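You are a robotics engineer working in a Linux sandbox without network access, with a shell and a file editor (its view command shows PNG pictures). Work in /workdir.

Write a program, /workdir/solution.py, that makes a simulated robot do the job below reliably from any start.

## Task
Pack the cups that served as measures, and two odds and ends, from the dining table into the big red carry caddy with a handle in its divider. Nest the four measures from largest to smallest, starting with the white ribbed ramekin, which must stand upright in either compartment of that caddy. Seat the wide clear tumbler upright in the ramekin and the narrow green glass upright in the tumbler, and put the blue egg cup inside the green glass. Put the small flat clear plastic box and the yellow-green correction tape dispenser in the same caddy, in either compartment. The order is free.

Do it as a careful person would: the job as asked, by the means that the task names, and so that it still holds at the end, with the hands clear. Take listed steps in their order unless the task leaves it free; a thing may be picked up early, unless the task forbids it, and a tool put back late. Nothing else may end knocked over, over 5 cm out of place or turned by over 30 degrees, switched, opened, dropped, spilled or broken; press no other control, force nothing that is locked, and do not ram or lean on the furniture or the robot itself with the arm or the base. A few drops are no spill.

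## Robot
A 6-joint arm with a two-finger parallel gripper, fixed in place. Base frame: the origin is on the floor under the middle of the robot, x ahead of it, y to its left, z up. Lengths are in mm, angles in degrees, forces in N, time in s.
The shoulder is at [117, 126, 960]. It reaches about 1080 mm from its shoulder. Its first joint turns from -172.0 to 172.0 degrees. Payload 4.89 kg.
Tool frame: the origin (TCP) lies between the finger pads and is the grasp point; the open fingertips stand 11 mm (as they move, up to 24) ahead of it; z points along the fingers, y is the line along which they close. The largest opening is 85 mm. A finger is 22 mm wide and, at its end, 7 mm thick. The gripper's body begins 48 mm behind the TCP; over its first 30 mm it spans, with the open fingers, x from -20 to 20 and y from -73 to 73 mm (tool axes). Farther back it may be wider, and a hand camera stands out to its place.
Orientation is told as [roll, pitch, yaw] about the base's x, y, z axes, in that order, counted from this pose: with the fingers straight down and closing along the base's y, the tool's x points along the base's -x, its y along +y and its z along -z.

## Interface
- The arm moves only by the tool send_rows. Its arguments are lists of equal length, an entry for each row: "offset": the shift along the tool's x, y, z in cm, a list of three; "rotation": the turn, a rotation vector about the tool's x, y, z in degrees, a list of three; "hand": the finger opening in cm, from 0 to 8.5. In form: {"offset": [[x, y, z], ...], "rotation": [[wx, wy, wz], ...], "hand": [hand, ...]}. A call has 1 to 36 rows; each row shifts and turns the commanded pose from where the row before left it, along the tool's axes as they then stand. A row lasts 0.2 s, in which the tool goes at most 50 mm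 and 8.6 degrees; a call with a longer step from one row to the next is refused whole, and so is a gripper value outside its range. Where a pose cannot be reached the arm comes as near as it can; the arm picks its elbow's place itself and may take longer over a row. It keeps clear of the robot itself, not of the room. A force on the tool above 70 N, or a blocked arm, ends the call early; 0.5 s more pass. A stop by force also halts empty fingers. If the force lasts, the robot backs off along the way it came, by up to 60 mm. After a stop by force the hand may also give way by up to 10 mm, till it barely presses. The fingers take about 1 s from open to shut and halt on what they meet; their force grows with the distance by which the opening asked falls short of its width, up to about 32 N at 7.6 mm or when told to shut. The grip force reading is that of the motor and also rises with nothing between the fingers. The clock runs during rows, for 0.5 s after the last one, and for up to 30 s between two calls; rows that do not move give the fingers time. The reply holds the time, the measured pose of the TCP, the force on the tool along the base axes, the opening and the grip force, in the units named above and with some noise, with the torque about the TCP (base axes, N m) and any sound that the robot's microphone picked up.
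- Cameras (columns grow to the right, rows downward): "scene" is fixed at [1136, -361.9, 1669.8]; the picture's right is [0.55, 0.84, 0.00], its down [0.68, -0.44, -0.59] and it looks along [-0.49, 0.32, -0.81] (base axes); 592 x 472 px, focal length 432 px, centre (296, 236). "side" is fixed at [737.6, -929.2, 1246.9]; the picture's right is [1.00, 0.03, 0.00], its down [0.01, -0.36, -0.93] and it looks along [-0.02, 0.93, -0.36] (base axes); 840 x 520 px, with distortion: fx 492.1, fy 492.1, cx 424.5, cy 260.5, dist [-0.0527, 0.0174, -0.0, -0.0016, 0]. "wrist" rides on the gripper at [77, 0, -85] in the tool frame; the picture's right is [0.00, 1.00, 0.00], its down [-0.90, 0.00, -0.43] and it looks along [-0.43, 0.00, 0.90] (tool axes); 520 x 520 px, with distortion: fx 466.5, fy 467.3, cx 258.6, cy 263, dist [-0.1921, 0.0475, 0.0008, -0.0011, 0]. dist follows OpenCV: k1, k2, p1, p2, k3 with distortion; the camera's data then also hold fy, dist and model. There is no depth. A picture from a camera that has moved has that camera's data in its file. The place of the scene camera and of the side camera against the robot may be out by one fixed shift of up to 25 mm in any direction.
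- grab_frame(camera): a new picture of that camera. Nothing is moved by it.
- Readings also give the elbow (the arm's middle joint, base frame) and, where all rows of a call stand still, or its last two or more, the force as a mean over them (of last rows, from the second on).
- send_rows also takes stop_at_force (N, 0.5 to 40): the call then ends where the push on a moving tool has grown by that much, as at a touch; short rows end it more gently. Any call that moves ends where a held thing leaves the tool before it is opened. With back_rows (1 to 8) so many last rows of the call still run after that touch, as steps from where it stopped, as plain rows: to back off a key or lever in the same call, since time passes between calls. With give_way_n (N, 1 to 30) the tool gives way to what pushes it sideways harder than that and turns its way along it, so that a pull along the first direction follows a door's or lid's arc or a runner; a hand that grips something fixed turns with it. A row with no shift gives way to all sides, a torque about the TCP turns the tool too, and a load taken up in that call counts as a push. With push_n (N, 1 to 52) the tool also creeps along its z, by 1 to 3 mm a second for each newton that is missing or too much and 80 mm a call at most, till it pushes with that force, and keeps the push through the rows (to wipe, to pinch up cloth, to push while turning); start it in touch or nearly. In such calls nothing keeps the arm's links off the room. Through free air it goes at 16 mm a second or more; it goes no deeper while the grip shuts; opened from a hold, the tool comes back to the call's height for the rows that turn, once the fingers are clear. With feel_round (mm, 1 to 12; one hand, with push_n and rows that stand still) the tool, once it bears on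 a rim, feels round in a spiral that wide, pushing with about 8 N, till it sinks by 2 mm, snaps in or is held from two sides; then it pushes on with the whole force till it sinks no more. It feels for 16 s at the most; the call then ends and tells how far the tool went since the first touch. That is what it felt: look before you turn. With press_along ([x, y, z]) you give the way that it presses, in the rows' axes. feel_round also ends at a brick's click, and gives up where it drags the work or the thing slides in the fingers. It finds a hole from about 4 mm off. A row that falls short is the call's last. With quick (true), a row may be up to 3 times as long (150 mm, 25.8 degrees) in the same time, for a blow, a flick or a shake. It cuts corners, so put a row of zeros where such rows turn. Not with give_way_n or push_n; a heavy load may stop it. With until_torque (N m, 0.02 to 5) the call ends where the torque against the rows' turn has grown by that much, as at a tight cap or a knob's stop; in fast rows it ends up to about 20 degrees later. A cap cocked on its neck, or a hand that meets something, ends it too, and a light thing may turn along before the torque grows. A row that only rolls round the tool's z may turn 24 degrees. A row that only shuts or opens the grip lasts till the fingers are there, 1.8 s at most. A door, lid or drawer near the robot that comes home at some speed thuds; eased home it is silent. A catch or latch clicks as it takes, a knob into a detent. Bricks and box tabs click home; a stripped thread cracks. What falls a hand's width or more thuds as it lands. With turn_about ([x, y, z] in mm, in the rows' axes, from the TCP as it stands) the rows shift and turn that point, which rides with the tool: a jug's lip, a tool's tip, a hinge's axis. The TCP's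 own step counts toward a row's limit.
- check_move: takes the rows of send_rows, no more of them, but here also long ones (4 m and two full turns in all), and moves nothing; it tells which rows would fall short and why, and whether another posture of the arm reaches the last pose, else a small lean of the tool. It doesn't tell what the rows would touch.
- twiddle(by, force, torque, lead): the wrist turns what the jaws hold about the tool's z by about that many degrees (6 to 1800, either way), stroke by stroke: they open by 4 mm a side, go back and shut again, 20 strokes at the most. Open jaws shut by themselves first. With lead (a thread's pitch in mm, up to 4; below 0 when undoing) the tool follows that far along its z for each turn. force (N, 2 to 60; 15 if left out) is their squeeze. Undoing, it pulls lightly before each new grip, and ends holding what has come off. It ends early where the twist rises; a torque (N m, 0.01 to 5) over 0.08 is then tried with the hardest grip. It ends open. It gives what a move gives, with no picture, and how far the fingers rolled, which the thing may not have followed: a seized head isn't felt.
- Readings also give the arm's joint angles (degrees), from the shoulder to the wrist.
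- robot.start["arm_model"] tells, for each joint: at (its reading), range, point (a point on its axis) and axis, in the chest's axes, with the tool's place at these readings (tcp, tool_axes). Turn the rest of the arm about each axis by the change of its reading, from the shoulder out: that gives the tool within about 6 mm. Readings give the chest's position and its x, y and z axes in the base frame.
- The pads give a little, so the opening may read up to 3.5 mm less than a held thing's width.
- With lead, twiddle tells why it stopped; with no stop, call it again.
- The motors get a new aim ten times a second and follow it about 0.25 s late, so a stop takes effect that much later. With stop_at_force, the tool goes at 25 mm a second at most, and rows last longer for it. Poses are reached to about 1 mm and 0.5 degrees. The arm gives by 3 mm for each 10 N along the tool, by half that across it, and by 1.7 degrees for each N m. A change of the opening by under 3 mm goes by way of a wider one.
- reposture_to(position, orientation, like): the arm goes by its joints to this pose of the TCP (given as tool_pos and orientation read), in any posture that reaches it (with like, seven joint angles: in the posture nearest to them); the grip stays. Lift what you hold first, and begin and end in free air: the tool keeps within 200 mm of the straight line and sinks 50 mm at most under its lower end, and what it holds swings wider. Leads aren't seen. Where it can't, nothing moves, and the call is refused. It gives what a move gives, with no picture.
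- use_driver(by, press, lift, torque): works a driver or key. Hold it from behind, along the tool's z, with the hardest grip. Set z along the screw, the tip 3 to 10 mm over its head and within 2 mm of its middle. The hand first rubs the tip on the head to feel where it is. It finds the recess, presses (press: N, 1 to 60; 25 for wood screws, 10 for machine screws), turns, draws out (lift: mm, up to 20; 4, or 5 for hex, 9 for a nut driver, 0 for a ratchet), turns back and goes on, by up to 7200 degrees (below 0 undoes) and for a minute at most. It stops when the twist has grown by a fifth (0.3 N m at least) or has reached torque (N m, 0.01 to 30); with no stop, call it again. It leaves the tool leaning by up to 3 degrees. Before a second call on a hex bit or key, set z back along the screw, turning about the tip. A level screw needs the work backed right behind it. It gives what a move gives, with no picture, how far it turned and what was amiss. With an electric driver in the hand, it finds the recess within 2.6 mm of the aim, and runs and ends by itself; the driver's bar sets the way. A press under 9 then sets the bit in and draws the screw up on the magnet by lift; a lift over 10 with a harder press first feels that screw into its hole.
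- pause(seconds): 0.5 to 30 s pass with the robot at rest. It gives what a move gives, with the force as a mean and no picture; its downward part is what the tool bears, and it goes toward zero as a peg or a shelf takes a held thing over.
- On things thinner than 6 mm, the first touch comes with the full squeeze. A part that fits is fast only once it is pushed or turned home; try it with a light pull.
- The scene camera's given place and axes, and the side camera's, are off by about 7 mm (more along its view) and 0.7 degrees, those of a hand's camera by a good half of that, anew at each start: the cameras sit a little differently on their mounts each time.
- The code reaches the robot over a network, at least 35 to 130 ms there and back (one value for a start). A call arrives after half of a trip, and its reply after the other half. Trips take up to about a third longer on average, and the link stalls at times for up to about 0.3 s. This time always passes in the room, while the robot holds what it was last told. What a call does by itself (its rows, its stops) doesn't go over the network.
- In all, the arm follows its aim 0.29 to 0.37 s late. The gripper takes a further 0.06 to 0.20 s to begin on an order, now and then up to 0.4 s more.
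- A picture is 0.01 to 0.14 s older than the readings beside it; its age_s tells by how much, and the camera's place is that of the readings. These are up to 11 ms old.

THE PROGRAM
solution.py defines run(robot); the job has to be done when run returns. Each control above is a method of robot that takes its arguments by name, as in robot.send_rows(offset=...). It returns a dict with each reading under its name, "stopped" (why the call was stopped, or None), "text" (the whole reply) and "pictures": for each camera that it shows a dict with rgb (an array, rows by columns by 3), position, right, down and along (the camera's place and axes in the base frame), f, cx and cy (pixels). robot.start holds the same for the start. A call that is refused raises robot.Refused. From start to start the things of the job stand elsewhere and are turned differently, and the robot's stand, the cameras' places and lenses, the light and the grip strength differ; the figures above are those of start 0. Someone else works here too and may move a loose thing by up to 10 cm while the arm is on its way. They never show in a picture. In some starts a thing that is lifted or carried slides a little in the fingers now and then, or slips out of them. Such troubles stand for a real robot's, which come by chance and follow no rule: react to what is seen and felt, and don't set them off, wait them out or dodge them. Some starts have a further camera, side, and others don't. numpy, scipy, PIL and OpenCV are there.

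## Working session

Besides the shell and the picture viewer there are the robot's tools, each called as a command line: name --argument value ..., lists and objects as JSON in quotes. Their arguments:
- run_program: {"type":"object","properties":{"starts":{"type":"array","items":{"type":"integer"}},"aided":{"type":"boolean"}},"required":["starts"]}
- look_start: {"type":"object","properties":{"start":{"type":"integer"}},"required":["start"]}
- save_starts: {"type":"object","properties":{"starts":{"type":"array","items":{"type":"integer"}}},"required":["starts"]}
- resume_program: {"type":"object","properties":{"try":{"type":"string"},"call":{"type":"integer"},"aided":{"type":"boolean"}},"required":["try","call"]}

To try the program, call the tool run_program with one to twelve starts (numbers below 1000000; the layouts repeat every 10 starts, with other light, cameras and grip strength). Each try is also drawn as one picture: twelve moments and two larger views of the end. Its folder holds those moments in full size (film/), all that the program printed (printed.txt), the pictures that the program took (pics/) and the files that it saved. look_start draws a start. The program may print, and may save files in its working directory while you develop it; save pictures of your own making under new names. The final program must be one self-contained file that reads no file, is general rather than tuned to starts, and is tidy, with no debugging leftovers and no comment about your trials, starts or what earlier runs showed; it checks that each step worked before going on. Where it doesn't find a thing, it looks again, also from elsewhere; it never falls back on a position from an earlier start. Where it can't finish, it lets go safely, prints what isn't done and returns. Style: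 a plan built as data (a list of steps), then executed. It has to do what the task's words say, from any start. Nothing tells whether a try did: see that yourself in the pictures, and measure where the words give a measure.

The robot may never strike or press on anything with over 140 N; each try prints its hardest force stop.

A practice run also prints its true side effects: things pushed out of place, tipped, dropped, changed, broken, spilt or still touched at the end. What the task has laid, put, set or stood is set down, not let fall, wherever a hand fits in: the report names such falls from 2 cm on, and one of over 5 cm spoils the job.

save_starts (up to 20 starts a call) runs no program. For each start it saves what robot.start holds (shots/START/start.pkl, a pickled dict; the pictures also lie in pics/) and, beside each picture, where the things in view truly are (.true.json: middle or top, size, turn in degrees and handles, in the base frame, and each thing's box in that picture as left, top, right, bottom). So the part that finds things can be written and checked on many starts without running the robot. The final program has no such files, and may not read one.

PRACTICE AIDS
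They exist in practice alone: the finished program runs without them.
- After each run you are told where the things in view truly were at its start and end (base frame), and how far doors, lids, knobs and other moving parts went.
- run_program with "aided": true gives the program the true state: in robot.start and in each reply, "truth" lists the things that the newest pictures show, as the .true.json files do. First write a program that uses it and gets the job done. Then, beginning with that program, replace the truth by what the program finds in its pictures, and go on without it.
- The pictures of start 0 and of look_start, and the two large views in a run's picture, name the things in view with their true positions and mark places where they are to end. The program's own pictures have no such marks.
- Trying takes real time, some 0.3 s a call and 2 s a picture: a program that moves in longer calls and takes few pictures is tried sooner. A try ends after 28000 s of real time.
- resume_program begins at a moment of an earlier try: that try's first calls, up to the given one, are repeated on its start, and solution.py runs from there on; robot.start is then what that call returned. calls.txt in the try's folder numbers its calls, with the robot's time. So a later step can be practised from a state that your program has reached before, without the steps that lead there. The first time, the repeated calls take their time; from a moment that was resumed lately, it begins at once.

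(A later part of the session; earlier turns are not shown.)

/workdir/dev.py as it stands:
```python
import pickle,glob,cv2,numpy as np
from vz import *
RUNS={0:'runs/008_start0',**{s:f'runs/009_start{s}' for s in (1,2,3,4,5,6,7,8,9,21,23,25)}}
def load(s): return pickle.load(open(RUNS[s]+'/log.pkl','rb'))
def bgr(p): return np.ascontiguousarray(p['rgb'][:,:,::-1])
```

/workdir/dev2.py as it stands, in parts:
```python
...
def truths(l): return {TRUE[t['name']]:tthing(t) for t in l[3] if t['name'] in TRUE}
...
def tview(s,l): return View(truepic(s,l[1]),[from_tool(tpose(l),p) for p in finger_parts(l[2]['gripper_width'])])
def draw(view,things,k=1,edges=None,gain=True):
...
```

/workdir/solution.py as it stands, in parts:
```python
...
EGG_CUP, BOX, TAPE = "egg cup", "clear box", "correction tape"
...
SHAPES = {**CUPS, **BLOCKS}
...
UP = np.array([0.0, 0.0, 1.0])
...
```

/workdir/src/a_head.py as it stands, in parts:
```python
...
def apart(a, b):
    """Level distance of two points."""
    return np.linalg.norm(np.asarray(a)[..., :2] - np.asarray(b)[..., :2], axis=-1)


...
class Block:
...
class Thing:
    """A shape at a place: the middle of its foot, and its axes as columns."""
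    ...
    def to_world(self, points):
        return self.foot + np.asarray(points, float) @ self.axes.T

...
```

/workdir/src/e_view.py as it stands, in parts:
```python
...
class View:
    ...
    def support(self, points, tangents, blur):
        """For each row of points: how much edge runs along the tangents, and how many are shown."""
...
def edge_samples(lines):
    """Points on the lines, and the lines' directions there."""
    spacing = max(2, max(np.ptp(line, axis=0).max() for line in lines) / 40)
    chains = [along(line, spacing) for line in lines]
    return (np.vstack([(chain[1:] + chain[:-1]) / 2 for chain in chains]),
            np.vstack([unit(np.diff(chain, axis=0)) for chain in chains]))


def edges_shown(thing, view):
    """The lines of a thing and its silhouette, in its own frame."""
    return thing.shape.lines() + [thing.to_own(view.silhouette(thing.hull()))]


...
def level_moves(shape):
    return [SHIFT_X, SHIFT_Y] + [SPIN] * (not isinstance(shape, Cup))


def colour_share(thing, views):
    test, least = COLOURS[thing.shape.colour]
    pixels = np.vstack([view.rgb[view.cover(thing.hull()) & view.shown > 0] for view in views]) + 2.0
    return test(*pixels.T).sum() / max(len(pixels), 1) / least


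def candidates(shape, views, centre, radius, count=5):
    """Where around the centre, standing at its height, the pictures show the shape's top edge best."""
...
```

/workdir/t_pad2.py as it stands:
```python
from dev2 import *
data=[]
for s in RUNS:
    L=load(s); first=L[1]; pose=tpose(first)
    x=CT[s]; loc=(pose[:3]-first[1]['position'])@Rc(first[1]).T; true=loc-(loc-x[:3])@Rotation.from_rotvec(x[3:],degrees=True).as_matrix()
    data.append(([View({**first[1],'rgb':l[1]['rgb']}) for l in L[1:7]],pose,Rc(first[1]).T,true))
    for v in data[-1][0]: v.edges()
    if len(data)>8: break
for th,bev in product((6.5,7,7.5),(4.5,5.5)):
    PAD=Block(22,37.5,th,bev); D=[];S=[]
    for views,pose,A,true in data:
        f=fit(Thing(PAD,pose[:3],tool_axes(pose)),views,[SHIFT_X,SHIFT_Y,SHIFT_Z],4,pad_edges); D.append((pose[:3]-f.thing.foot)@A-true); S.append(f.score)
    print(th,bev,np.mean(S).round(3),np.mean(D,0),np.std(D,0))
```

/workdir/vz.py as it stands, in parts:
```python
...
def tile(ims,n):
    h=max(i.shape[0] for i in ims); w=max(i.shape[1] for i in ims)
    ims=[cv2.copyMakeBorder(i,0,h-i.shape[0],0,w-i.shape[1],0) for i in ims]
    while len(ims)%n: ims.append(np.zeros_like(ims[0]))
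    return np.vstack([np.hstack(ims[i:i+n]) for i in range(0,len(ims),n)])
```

```bash
cd /workdir; cat > t_search.py <<'EOF'
from dev2 import *
ims=[]
for s in RUNS:
    L=load(s); T=truths(L[0]); [T.setdefault(k,v) for l in L[1:7] for k,v in truths(l).items()]
    views=[tview(s,l) for l in L[1:7]]
    mid=np.mean([t.foot for t in T.values()],0); mid[2]=770; print('start',s)
    for n in T:
        t0=time.time(); sh=SHAPES[n][0]
        F=[fit(c,views,level_moves(sh),3) for c in candidates(sh,views,mid,450)]
        txt=[]
        for f in F:
            e=f.thing.foot-T[n].foot; good=np.hypot(*e[:2])<8
            txt.append(('*' if good else '')+f'{f.score:.2f}/{f.views:.1f}'+(f'/c{colour_share(f.thing,views):.1f}' if sh.colour else '')+(f' e{e[:2].round(1)}'+('' if isinstance(sh,Cup) else f' y{(f.thing.yaw-T[n].yaw+90)%180-90:.1f}') if good else ''))
        print(f'  {n:16}',' '.join(txt),f'{time.time()-t0:.1f}s')
    if s==4: cv2.imwrite('v/a.png',tile([draw(v,T.values(),1.25) for v in views],3))
EOF
python3 t_search.py
```

```text
start 0
  ramekin          *0.80/5.7/c3.0 e[ 1.1 -0.4] 0.27/5.4/c2.3 0.15/2.0/c0.1 0.21/1.9/c0.1 0.15/3.2/c0.0 0.8s
  carry caddy      *0.67/2.6/c2.4 e[0.5 0.7] y-0.1 0.17/0.9/c0.7 0.16/0.9/c0.7 0.20/3.8/c0.4 0.19/3.4/c0.2 1.6s
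  tumbler          *0.73/5.1 e[-0.8 -0.4] 0.34/5.5 0.47/1.1 0.24/2.6 0.16/2.5 0.6s
  green glass      0.35/4.9/c0.9 *0.58/2.4/c3.7 e[ 0.4 -0.5] 0.25/2.7/c0.0 0.27/5.2/c3.0 0.17/3.9/c0.8 0.5s
  egg cup          *0.75/4.0/c12.2 e[ 0.5 -0.3] 0.29/5.6/c0.0 0.16/3.0/c0.0 0.21/5.3/c0.0 0.15/2.5/c0.0 0.6s
  clear box        *0.70/4.0 e[ 0.5 -1.2] y-0.0 0.48/2.5 0.34/3.3 0.35/3.0 0.29/5.8 1.7s
  correction tape  *0.60/4.1/c2.1 e[0.8 0.7] y0.1 0.44/2.8/c0.0 0.48/3.1/c0.0 0.47/2.2/c0.0 0.37/1.7/c0.0 1.8s
start 1
  ramekin          *0.79/5.7/c2.9 e[ 1.2 -0.4] 0.29/3.5/c2.5 0.24/5.6/c0.7 0.19/2.2/c3.3 0.23/2.7/c0.3 0.7s
  carry caddy      *0.65/2.8/c2.4 e[-0.   0.8] y-0.1 0.28/2.6/c2.2 0.30/2.6/c2.2 0.24/0.8/c0.7 0.22/0.8/c0.8 1.4s
  tumbler          *0.68/5.4 e[-0.7 -0.2] 0.45/1.3 0.33/5.4 0.18/2.9 0.26/2.0 0.6s
  green glass      *0.62/3.2/c4.4 e[-0.2 -0.2] 0.25/3.0/c0.0 0.22/1.7/c0.1 0.27/4.9/c1.8 0.15/3.9/c0.3 0.5s
  egg cup          *0.73/4.0/c11.2 e[ 0.2 -0.1] 0.25/5.6/c0.0 0.19/5.3/c0.0 0.18/3.0/c0.0 0.27/1.3/c14.9 0.5s
  clear box        *0.57/3.8 e[-0.5  0. ] y-0.3 0.42/1.9 0.38/2.7 0.38/2.3 0.39/1.9 1.7s
  correction tape  0.48/2.2/c0.0 0.44/2.0/c0.0 *0.52/4.7/c2.2 e[0.3 0. ] y0.4 0.27/2.9/c0.0 0.41/1.9/c0.0 1.8s
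start 2
  ramekin          *0.80/5.8/c3.0 e[0.8 0.3] 0.17/4.6/c0.0 0.14/3.1/c0.0 0.23/5.4/c1.3 0.18/1.6/c0.9 0.7s
  carry caddy      *0.66/2.9/c2.5 e[0.2 1.3] y-0.2 0.29/2.6/c2.2 0.29/2.6/c2.2 0.24/4.0/c0.4 0.22/3.6/c0.2 1.5s
  tumbler          *0.67/5.2 e[-0.5 -0.1] 0.34/5.5 0.26/1.5 0.20/3.3 0.24/2.1 0.5s
  green glass      0.34/4.9/c1.7 *0.54/3.6/c4.4 e[ 0.2 -0.1] 0.15/3.8/c2.1 0.14/5.1/c2.3 0.18/1.1/c0.5 0.6s
  egg cup          *0.75/4.0/c12.8 e[-0.2  0.5] 0.26/5.8/c0.0 0.20/3.0/c0.0 0.18/1.3/c0.0 0.20/1.7/c0.0 0.5s
  clear box        *0.67/3.6 e[-0.2 -0.2] y-0.0 0.46/2.2 0.31/5.9 0.36/2.1 0.36/3.0 1.8s
  correction tape  *0.58/4.2/c2.3 e[0. 1.] y-0.2 0.41/2.5/c0.0 0.27/1.7/c0.0 0.37/2.9/c0.0 0.41/1.7/c0.0 1.9s
start 3
  ramekin          *0.79/5.8/c2.9 e[ 0.9 -1.9] 0.25/2.1/c0.0 0.39/1.2/c1.0 0.26/5.6/c0.8 0.25/1.6/c0.0 0.8s
  carry caddy      *0.68/2.7/c2.4 e[ 0.4 -1. ] y0.1 0.31/2.5/c2.2 0.25/0.9/c0.6 0.22/0.8/c0.7 0.25/1.9/c1.8 1.5s
  tumbler          *0.71/5.4 e[-0.6  0.1] 0.32/5.6 0.20/2.8 0.27/2.1 0.30/1.9 0.6s
  green glass      *0.66/4.4/c4.2 e[ 0.3 -0.9] 0.27/2.8/c0.0 0.29/5.1/c2.8 0.25/1.5/c0.1 0.15/4.0/c0.8 0.6s
  egg cup          *0.75/4.0/c10.6 e[ 0.3 -0.7] 0.22/5.8/c0.0 0.24/5.8/c0.0 0.18/2.9/c0.0 0.20/5.6/c0.0 0.5s
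  clear box        *0.65/3.9 e[ 0.1 -1.1] y-0.5 0.41/2.4 0.44/2.3 0.31/6.0 0.36/1.7 1.8s
  correction tape  0.44/2.1/c0.0 0.42/1.7/c0.0 0.27/2.7/c0.0 0.42/2.0/c0.0 0.50/2.7/c0.0 2.1s
start 4
  ramekin          *0.79/5.5/c2.9 e[ 1.  -0.2] 0.23/1.8/c0.0 0.45/1.0/c0.6 0.28/1.1/c0.9 0.26/2.1/c0.5 0.7s
  carry caddy      *0.67/2.7/c2.5 e[-0.3  1.3] y-0.1 0.31/2.5/c2.2 0.23/1.0/c0.7 0.23/3.9/c0.5 0.18/1.0/c0.8 1.5s
  tumbler          *0.62/5.0 e[-0.7  0. ] 0.31/5.4 0.29/1.2 0.22/2.3 0.18/2.7 0.6s
  green glass      *0.57/3.9/c4.1 e[0.2 0.1] 0.26/2.8/c0.0 0.28/1.7/c0.3 0.26/5.0/c1.9 0.18/2.6/c2.4 0.5s
  egg cup          *0.75/4.0/c11.1 e[ 0.1 -0.1] 0.24/5.1/c0.0 0.23/5.5/c0.0 0.13/2.6/c0.0 0.14/3.5/c0.0 0.5s
  clear box        *0.73/3.8 e[0.  0.2] y-0.0 0.47/2.3 0.41/3.0 0.46/2.6 0.31/5.6 1.6s
  correction tape  *0.60/4.0/c2.5 e[-0.2  0.7] y1.1 0.46/2.4/c0.0 0.46/2.7/c0.0 0.48/3.3/c0.0 0.44/1.8/c0.0 1.8s
start 5
  ramekin          *0.82/5.8/c2.8 e[ 1.3 -1. ] 0.29/5.3/c0.3 0.20/4.1/c0.0 0.16/2.9/c0.0 0.28/2.0/c0.0 0.8s
  carry caddy      *0.68/2.7/c2.5 e[ 0.5 -0.1] y-0.1 0.24/3.8/c0.5 0.14/0.8/c0.0 0.18/0.9/c1.0 0.22/3.7/c0.3 1.6s
  tumbler          *0.71/5.2 e[-0.4 -0.9] 0.36/5.4 0.21/2.7 0.26/2.1 0.21/1.8 0.5s
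  green glass      0.37/4.8/c2.2 *0.61/4.1/c3.5 e[ 0.2 -1.1] 0.21/3.9/c0.6 0.27/5.2/c0.1 0.15/3.0/c2.3 0.5s
  egg cup          *0.75/4.0/c9.7 e[ 0.6 -0.5] 0.19/3.0/c0.0 0.23/5.7/c0.0 0.20/5.5/c0.0 0.22/1.6/c8.1 0.5s
  clear box        0.52/2.3 *0.66/3.8 e[ 0.3 -0.4] y-0.3 0.37/2.7 0.39/3.2 0.31/5.9 1.6s
  correction tape  0.47/2.7/c0.0 0.46/2.9/c0.0 0.43/2.9/c0.0 *0.48/3.0/c1.7 e[-1.4 -1.1] y3.7 0.41/1.6/c0.0 1.8s
start 6
  ramekin          *0.81/5.7/c3.0 e[0.6 0.1] 0.27/5.5/c1.1 0.15/3.2/c0.0 0.24/1.9/c0.1 0.23/2.5/c0.6 0.8s
  carry caddy      *0.68/2.6/c2.4 e[0.1 1.4] y-0.2 0.17/0.9/c0.7 0.17/0.9/c0.7 0.13/1.1/c1.0 0.19/3.6/c0.2 1.5s
  tumbler          *0.71/5.1 e[-0.9  0.1] 0.34/5.5 0.19/2.5 0.25/2.4 0.20/2.7 0.6s
  green glass      *0.63/3.5/c4.9 e[0.4 0.4] 0.34/5.0/c1.8 0.21/3.7/c0.5 0.24/2.4/c0.0 0.12/5.2/c1.5 0.6s
  egg cup          *0.75/4.0/c12.2 e[0.  0.4] 0.28/5.6/c0.0 0.22/5.2/c0.0 0.16/3.0/c0.0 0.27/0.6/c0.0 0.5s
  clear box        *0.70/4.0 e[-0.3  0.4] y-0.3 0.44/3.0 0.34/3.4 0.34/2.7 0.28/5.8 1.6s
  correction tape  *0.57/3.7/c2.0 e[-0.1  0.7] y2.2 0.42/3.0/c0.0 0.38/3.3/c0.0 0.46/2.0/c0.0 0.42/2.7/c0.0 1.9s
start 7
  ramekin          *0.80/5.7/c2.8 e[ 1.9 -0.3] 0.27/2.0/c0.1 0.28/2.1/c0.6 0.26/2.5/c0.3 0.24/5.7/c0.4 0.7s
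  carry caddy      *0.68/2.7/c2.4 e[0.9 0.8] y-0.2 0.25/0.9/c0.8 0.24/1.9/c1.8 0.18/0.9/c0.9 0.21/3.9/c0.5 1.4s
  tumbler          *0.71/5.4 e[-0.4 -0.9] 0.22/2.7 0.26/2.3 0.32/5.5 0.50/1.3 0.5s
  green glass      *0.62/3.0/c4.6 e[ 0.6 -0.5] 0.26/2.8/c0.0 0.28/4.9/c3.1 0.22/1.7/c0.2 0.16/3.8/c0.7 0.5s
  egg cup          *0.75/4.0/c10.6 e[ 0.9 -0.2] 0.20/5.3/c0.0 0.27/5.6/c0.0 0.18/3.1/c0.0 0.14/2.5/c0.0 0.5s
  clear box        *0.60/4.0 e[ 0.2 -1.3] y-0.3 0.48/2.3 0.41/2.6 0.39/2.9 0.23/5.8 1.6s
  correction tape  0.45/2.4/c0.0 0.48/2.1/c0.0 0.46/2.6/c0.0 0.49/3.1/c0.0 0.41/1.6/c0.0 1.9s
start 8
  ramekin          *0.81/5.8/c3.0 e[-0.  -0.3] 0.23/1.9/c0.1 0.23/2.6/c0.5 0.26/5.3/c1.4 0.21/1.3/c2.8 0.8s
  carry caddy      *0.66/2.8/c2.5 e[-0.2  0.6] y0.0 0.30/2.6/c2.2 0.19/0.9/c0.7 0.19/0.9/c0.7 0.22/4.0/c0.5 1.6s
  tumbler          *0.65/5.4 e[-1.5 -1. ] 0.34/5.5 0.25/2.0 0.18/2.9 0.24/2.1 0.5s
  green glass      *0.54/3.6/c4.4 e[-0.2 -0.5] 0.32/4.9/c0.4 0.23/2.7/c3.3 0.20/3.1/c0.0 0.17/3.7/c0.4 0.5s
  egg cup          *0.75/4.0/c12.3 e[-0.7 -0.2] 0.24/5.6/c0.0 0.23/5.4/c0.0 0.18/3.3/c0.0 0.17/2.3/c0.0 0.5s
  clear box        *0.68/3.7 e[-1.   0.3] y-0.3 0.33/5.8 0.43/1.7 0.39/2.5 0.40/3.0 1.6s
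  correction tape  *0.56/3.7/c2.5 e[-0.6  0.9] y-1.4 0.49/3.2/c0.0 0.46/2.7/c0.0 0.42/2.3/c0.0 0.39/1.6/c0.0 2.5s
start 9
  ramekin          *0.79/5.8/c2.9 e[ 0.6 -0.4] 0.26/1.9/c0.0 0.26/2.6/c0.4 0.26/2.0/c0.9 0.25/1.6/c0.1 0.9s
  carry caddy      *0.69/2.7/c2.4 e[0.3 0.9] y-0.2 0.24/1.0/c0.7 0.31/2.6/c2.2 0.23/3.9/c0.5 0.19/1.0/c0.8 1.5s
  tumbler          *0.70/5.6 e[-0.5 -0.1] 0.22/2.9 0.30/2.2 0.30/5.7 0.30/1.9 0.5s
  green glass      0.27/1.8/c0.0 0.27/2.9/c0.0 *0.59/2.5/c3.7 e[ 0.4 -0.6] 0.16/4.0/c0.6 0.26/5.0/c0.5 0.5s
  egg cup          *0.74/4.0/c11.9 e[ 0.2 -0. ] 0.19/5.5/c0.0 0.22/5.7/c0.0 0.17/3.2/c0.0 0.38/1.0/c0.0 0.6s
  clear box        *0.67/4.0 e[-0.3  0.1] y-0.3 0.43/2.0 0.41/2.6 0.44/2.7 0.37/2.8 1.7s
  correction tape  *0.61/4.9/c2.2 e[ 0.6 -0.3] y1.5 0.49/2.2/c0.0 0.45/1.9/c0.0 0.50/3.1/c0.0 0.43/1.5/c0.0 1.8s
start 21
  ramekin          *0.80/5.8/c2.9 e[ 0.6 -0.2] 0.24/2.7/c0.3 0.21/1.7/c0.1 0.23/5.6/c1.6 0.17/1.9/c3.3 0.7s
  carry caddy      *0.69/2.7/c2.4 e[0.9 1. ] y-0.1 0.28/2.6/c2.2 0.27/0.9/c0.8 0.32/2.5/c2.2 0.23/0.9/c0.9 1.7s
  tumbler          *0.72/5.5 e[-0.5 -0.2] 0.47/1.3 0.21/2.9 0.31/5.6 0.30/1.9 0.6s
  green glass      *0.61/3.0/c3.9 e[ 0.4 -0.5] 0.26/3.0/c0.0 0.22/2.0/c0.0 0.26/5.0/c0.2 0.15/3.8/c0.0 0.7s
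  egg cup          *0.74/4.0/c11.0 e[0.2 0.1] 0.19/5.5/c0.0 0.26/5.8/c0.0 0.18/3.0/c0.0 0.16/2.5/c0.0 0.5s
  clear box        *0.62/3.9 e[-0.3  0. ] y-0.5 0.41/1.6 0.42/2.3 0.45/2.2 0.38/2.2 1.6s
  correction tape  0.45/2.1/c0.0 *0.55/4.8/c2.1 e[0.6 0.2] y-0.0 0.44/1.6/c0.0 0.29/2.9/c0.0 0.42/1.4/c0.0 2.1s
start 23
  ramekin          *0.81/5.7/c3.0 e[ 0.7 -0.8] 0.27/1.6/c0.9 0.17/4.7/c0.0 0.14/3.3/c0.0 0.18/1.8/c3.3 0.8s
  carry caddy      *0.67/2.8/c2.5 e[0.6 0.5] y-0.2 0.38/2.7/c2.4 0.30/2.6/c2.2 0.29/2.6/c2.2 0.25/4.0/c0.4 1.5s
  tumbler          *0.62/5.3 e[-1.1  0.8] 0.35/5.3 0.19/3.0 0.24/2.0 0.21/2.4 0.5s
  green glass      *0.60/4.3/c4.8 e[ 0.3 -0. ] 0.32/4.8/c0.5 0.19/1.7/c0.1 0.24/3.1/c0.0 0.24/2.1/c0.0 0.5s
  egg cup          *0.73/4.0/c12.3 e[-0.2  0.1] 0.22/5.2/c0.0 0.22/5.3/c0.0 0.22/5.6/c0.0 0.18/3.1/c0.0 0.5s
  clear box        *0.68/3.8 e[-0.5 -0.3] y-0.2 0.41/2.5 0.38/2.2 0.43/1.8 0.30/5.7 1.7s
  correction tape  0.47/2.2/c0.0 0.45/1.8/c0.0 0.41/1.5/c0.0 0.26/3.0/c0.0 0.39/2.8/c0.0 1.9s
start 25
  ramekin          *0.80/5.8/c2.9 e[1.1 0.3] 0.27/5.3/c0.5 0.24/1.9/c0.1 0.31/1.4/c0.3 0.16/4.1/c0.0 0.8s
  carry caddy      *0.67/2.7/c2.4 e[1.1 1.3] y-0.4 0.17/0.9/c0.9 0.22/3.8/c0.5 0.17/0.9/c0.9 0.16/3.2/c1.2 1.5s
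  tumbler          *0.72/5.3 e[-0.8 -0.1] 0.35/5.4 0.17/2.7 0.19/2.9 0.24/2.1 0.5s
  green glass      *0.66/4.1/c4.3 e[0.1 0.1] 0.36/4.9/c2.5 0.20/3.9/c0.8 0.20/2.8/c0.0 0.11/5.3/c1.2 0.5s
  egg cup          *0.76/4.0/c10.5 e[0.1 0.8] 0.25/5.8/c0.0 0.17/2.9/c0.0 0.23/1.6/c7.8 0.20/5.5/c0.0 0.5s
  clear box        *0.64/4.0 e[-0.4  1.1] y-0.5 0.45/2.2 0.38/2.7 0.38/3.0 0.35/2.4 1.8s
  correction tape  0.47/2.4/c0.0 0.45/2.6/c0.0 0.45/2.6/c0.0 0.48/2.1/c0.0 0.48/3.1/c0.0 1.9s
```

```bash
cd /workdir; sed -i 's/    PAD=Block(22,37.5,th,bev); D/    import dev2; PAD=dev2.PAD=Block(22,37.5,th,bev); D/' t_pad2.py; python3 t_pad2.py; cat > t_box.py <<'EOF'
from dev2 import *
def sides(thing,views,n=4):
    M=np.zeros(n);S=np.zeros(n)
    for v in views:
        p,t=edge_samples(edges_shown(thing,v)); q=p[:,:2]/np.abs(p[:,:2]).max(0)
        k=(np.arctan2(q[:,1],q[:,0])/(2*np.pi)*n+.5)%n//1
        for i in range(n):
            m,s=v.support(thing.to_world(p[k==i])[None],(t[k==i]@thing.axes.T)[None],0); M[i]+=m[0]/(k==i).sum();S[i]+=s[0]/(k==i).sum()
    return M/(S+.1)
def halo(thing,views):
    sh=thing.shape; big=Thing(Block(sh.length+12,sh.width+12,sh.height+12,1),thing.foot-6*UP,thing.axes); M=S=0
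    for v in views:
        p,t=edge_samples(edges_shown(big,v)[1:]); m,s=v.support(big.to_world(p)[None],(t@big.axes.T)[None],0); M+=m[0];S+=s[0]
    return M/(S+1)
ims=[]
for s in RUNS:
    L=load(s); T=truths(L[0]); [T.setdefault(k,v) for l in L[1:7] for k,v in truths(l).items()]
    views=[tview(s,l) for l in L[1:7]]
    mid=np.mean([t.foot for t in T.values()],0); mid[2]=770; n=BOX; sh=SHAPES[n][0]
    F=[fit(c,views,level_moves(sh),3) for c in candidates(sh,views,mid,450)]
    print(s,' | '.join(('*' if apart(f.thing.foot,T[n].foot)<8 else '')+f'{f.score:.2f} min{sides(f.thing,views).min():.2f} h{halo(f.thing,views):.2f}' for f in F))
    if s in(5,7): ims+=[draw(v,[f.thing for f in F],1.25) for v in views[2:5]]
cv2.imwrite('v/a.png',tile(ims,3))
EOF
python3 t_box.py
```

```text
6.5 4.5 0.735 [-0.17 -0.25  0.22] [0.4  0.34 0.59]
6.5 5.5 0.732 [-0.16 -0.04 -0.26] [0.39 0.3  0.56]
7 4.5 0.711 [-0.19 -0.36 -0.21] [0.4  0.35 0.61]
7 5.5 0.703 [-0.18 -0.13 -0.57] [0.4  0.29 0.61]
7.5 4.5 0.647 [-0.2  -0.57 -0.37] [0.44 0.28 0.6 ]
7.5 5.5 0.636 [-0.19 -0.48 -0.61] [0.44 0.28 0.63]
0 *0.70 min0.60 h0.09 | 0.48 min-0.48 h0.18 | 0.34 min-0.34 h0.14 | 0.35 min-0.32 h0.11 | 0.29 min0.12 h0.25
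1 *0.57 min0.44 h0.06 | 0.42 min-0.47 h0.14 | 0.38 min-0.35 h0.13 | 0.38 min-0.48 h0.13 | 0.39 min-0.32 h0.01
2 *0.67 min0.59 h0.07 | 0.46 min-0.49 h0.18 | 0.31 min0.12 h0.28 | 0.36 min-0.28 h-0.01 | 0.36 min-0.28 h0.12
3 *0.65 min0.55 h0.04 | 0.41 min-0.35 h0.13 | 0.44 min-0.26 h0.04 | 0.31 min0.15 h0.27 | 0.36 min-0.36 h0.15
4 *0.73 min0.68 h0.06 | 0.47 min-0.44 h0.12 | 0.41 min-0.38 h0.17 | 0.46 min-0.44 h0.13 | 0.31 min0.07 h0.31
5 0.52 min-0.55 h0.20 | *0.66 min0.58 h0.09 | 0.37 min-0.42 h0.20 | 0.39 min-0.37 h0.13 | 0.31 min0.15 h0.27
6 *0.70 min0.59 h0.06 | 0.44 min-0.45 h0.11 | 0.34 min-0.32 h0.13 | 0.34 min-0.41 h0.00 | 0.28 min0.10 h0.23
7 *0.60 min0.49 h0.08 | 0.48 min-0.50 h0.15 | 0.41 min-0.44 h0.14 | 0.39 min-0.39 h0.12 | 0.23 min0.07 h0.23
8 *0.68 min0.59 h0.06 | 0.33 min0.15 h0.32 | 0.43 min-0.47 h0.07 | 0.39 min-0.46 h0.11 | 0.40 min-0.35 h0.08
9 *0.67 min0.58 h0.10 | 0.43 min-0.53 h0.15 | 0.41 min-0.44 h0.12 | 0.44 min-0.34 h0.09 | 0.37 min-0.19 h0.20
21 *0.62 min0.52 h0.08 | 0.41 min-0.49 h0.18 | 0.42 min-0.51 h0.12 | 0.45 min-0.32 h0.05 | 0.38 min-0.22 h0.06
23 *0.68 min0.63 h0.05 | 0.41 min-0.45 h0.15 | 0.38 min-0.51 h0.15 | 0.43 min-0.52 h0.13 | 0.30 min0.11 h0.30
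25 *0.64 min0.55 h0.06 | 0.45 min-0.49 h0.21 | 0.38 min-0.48 h0.14 | 0.38 min-0.37 h0.14 | 0.35 min-0.22 h0.12
```

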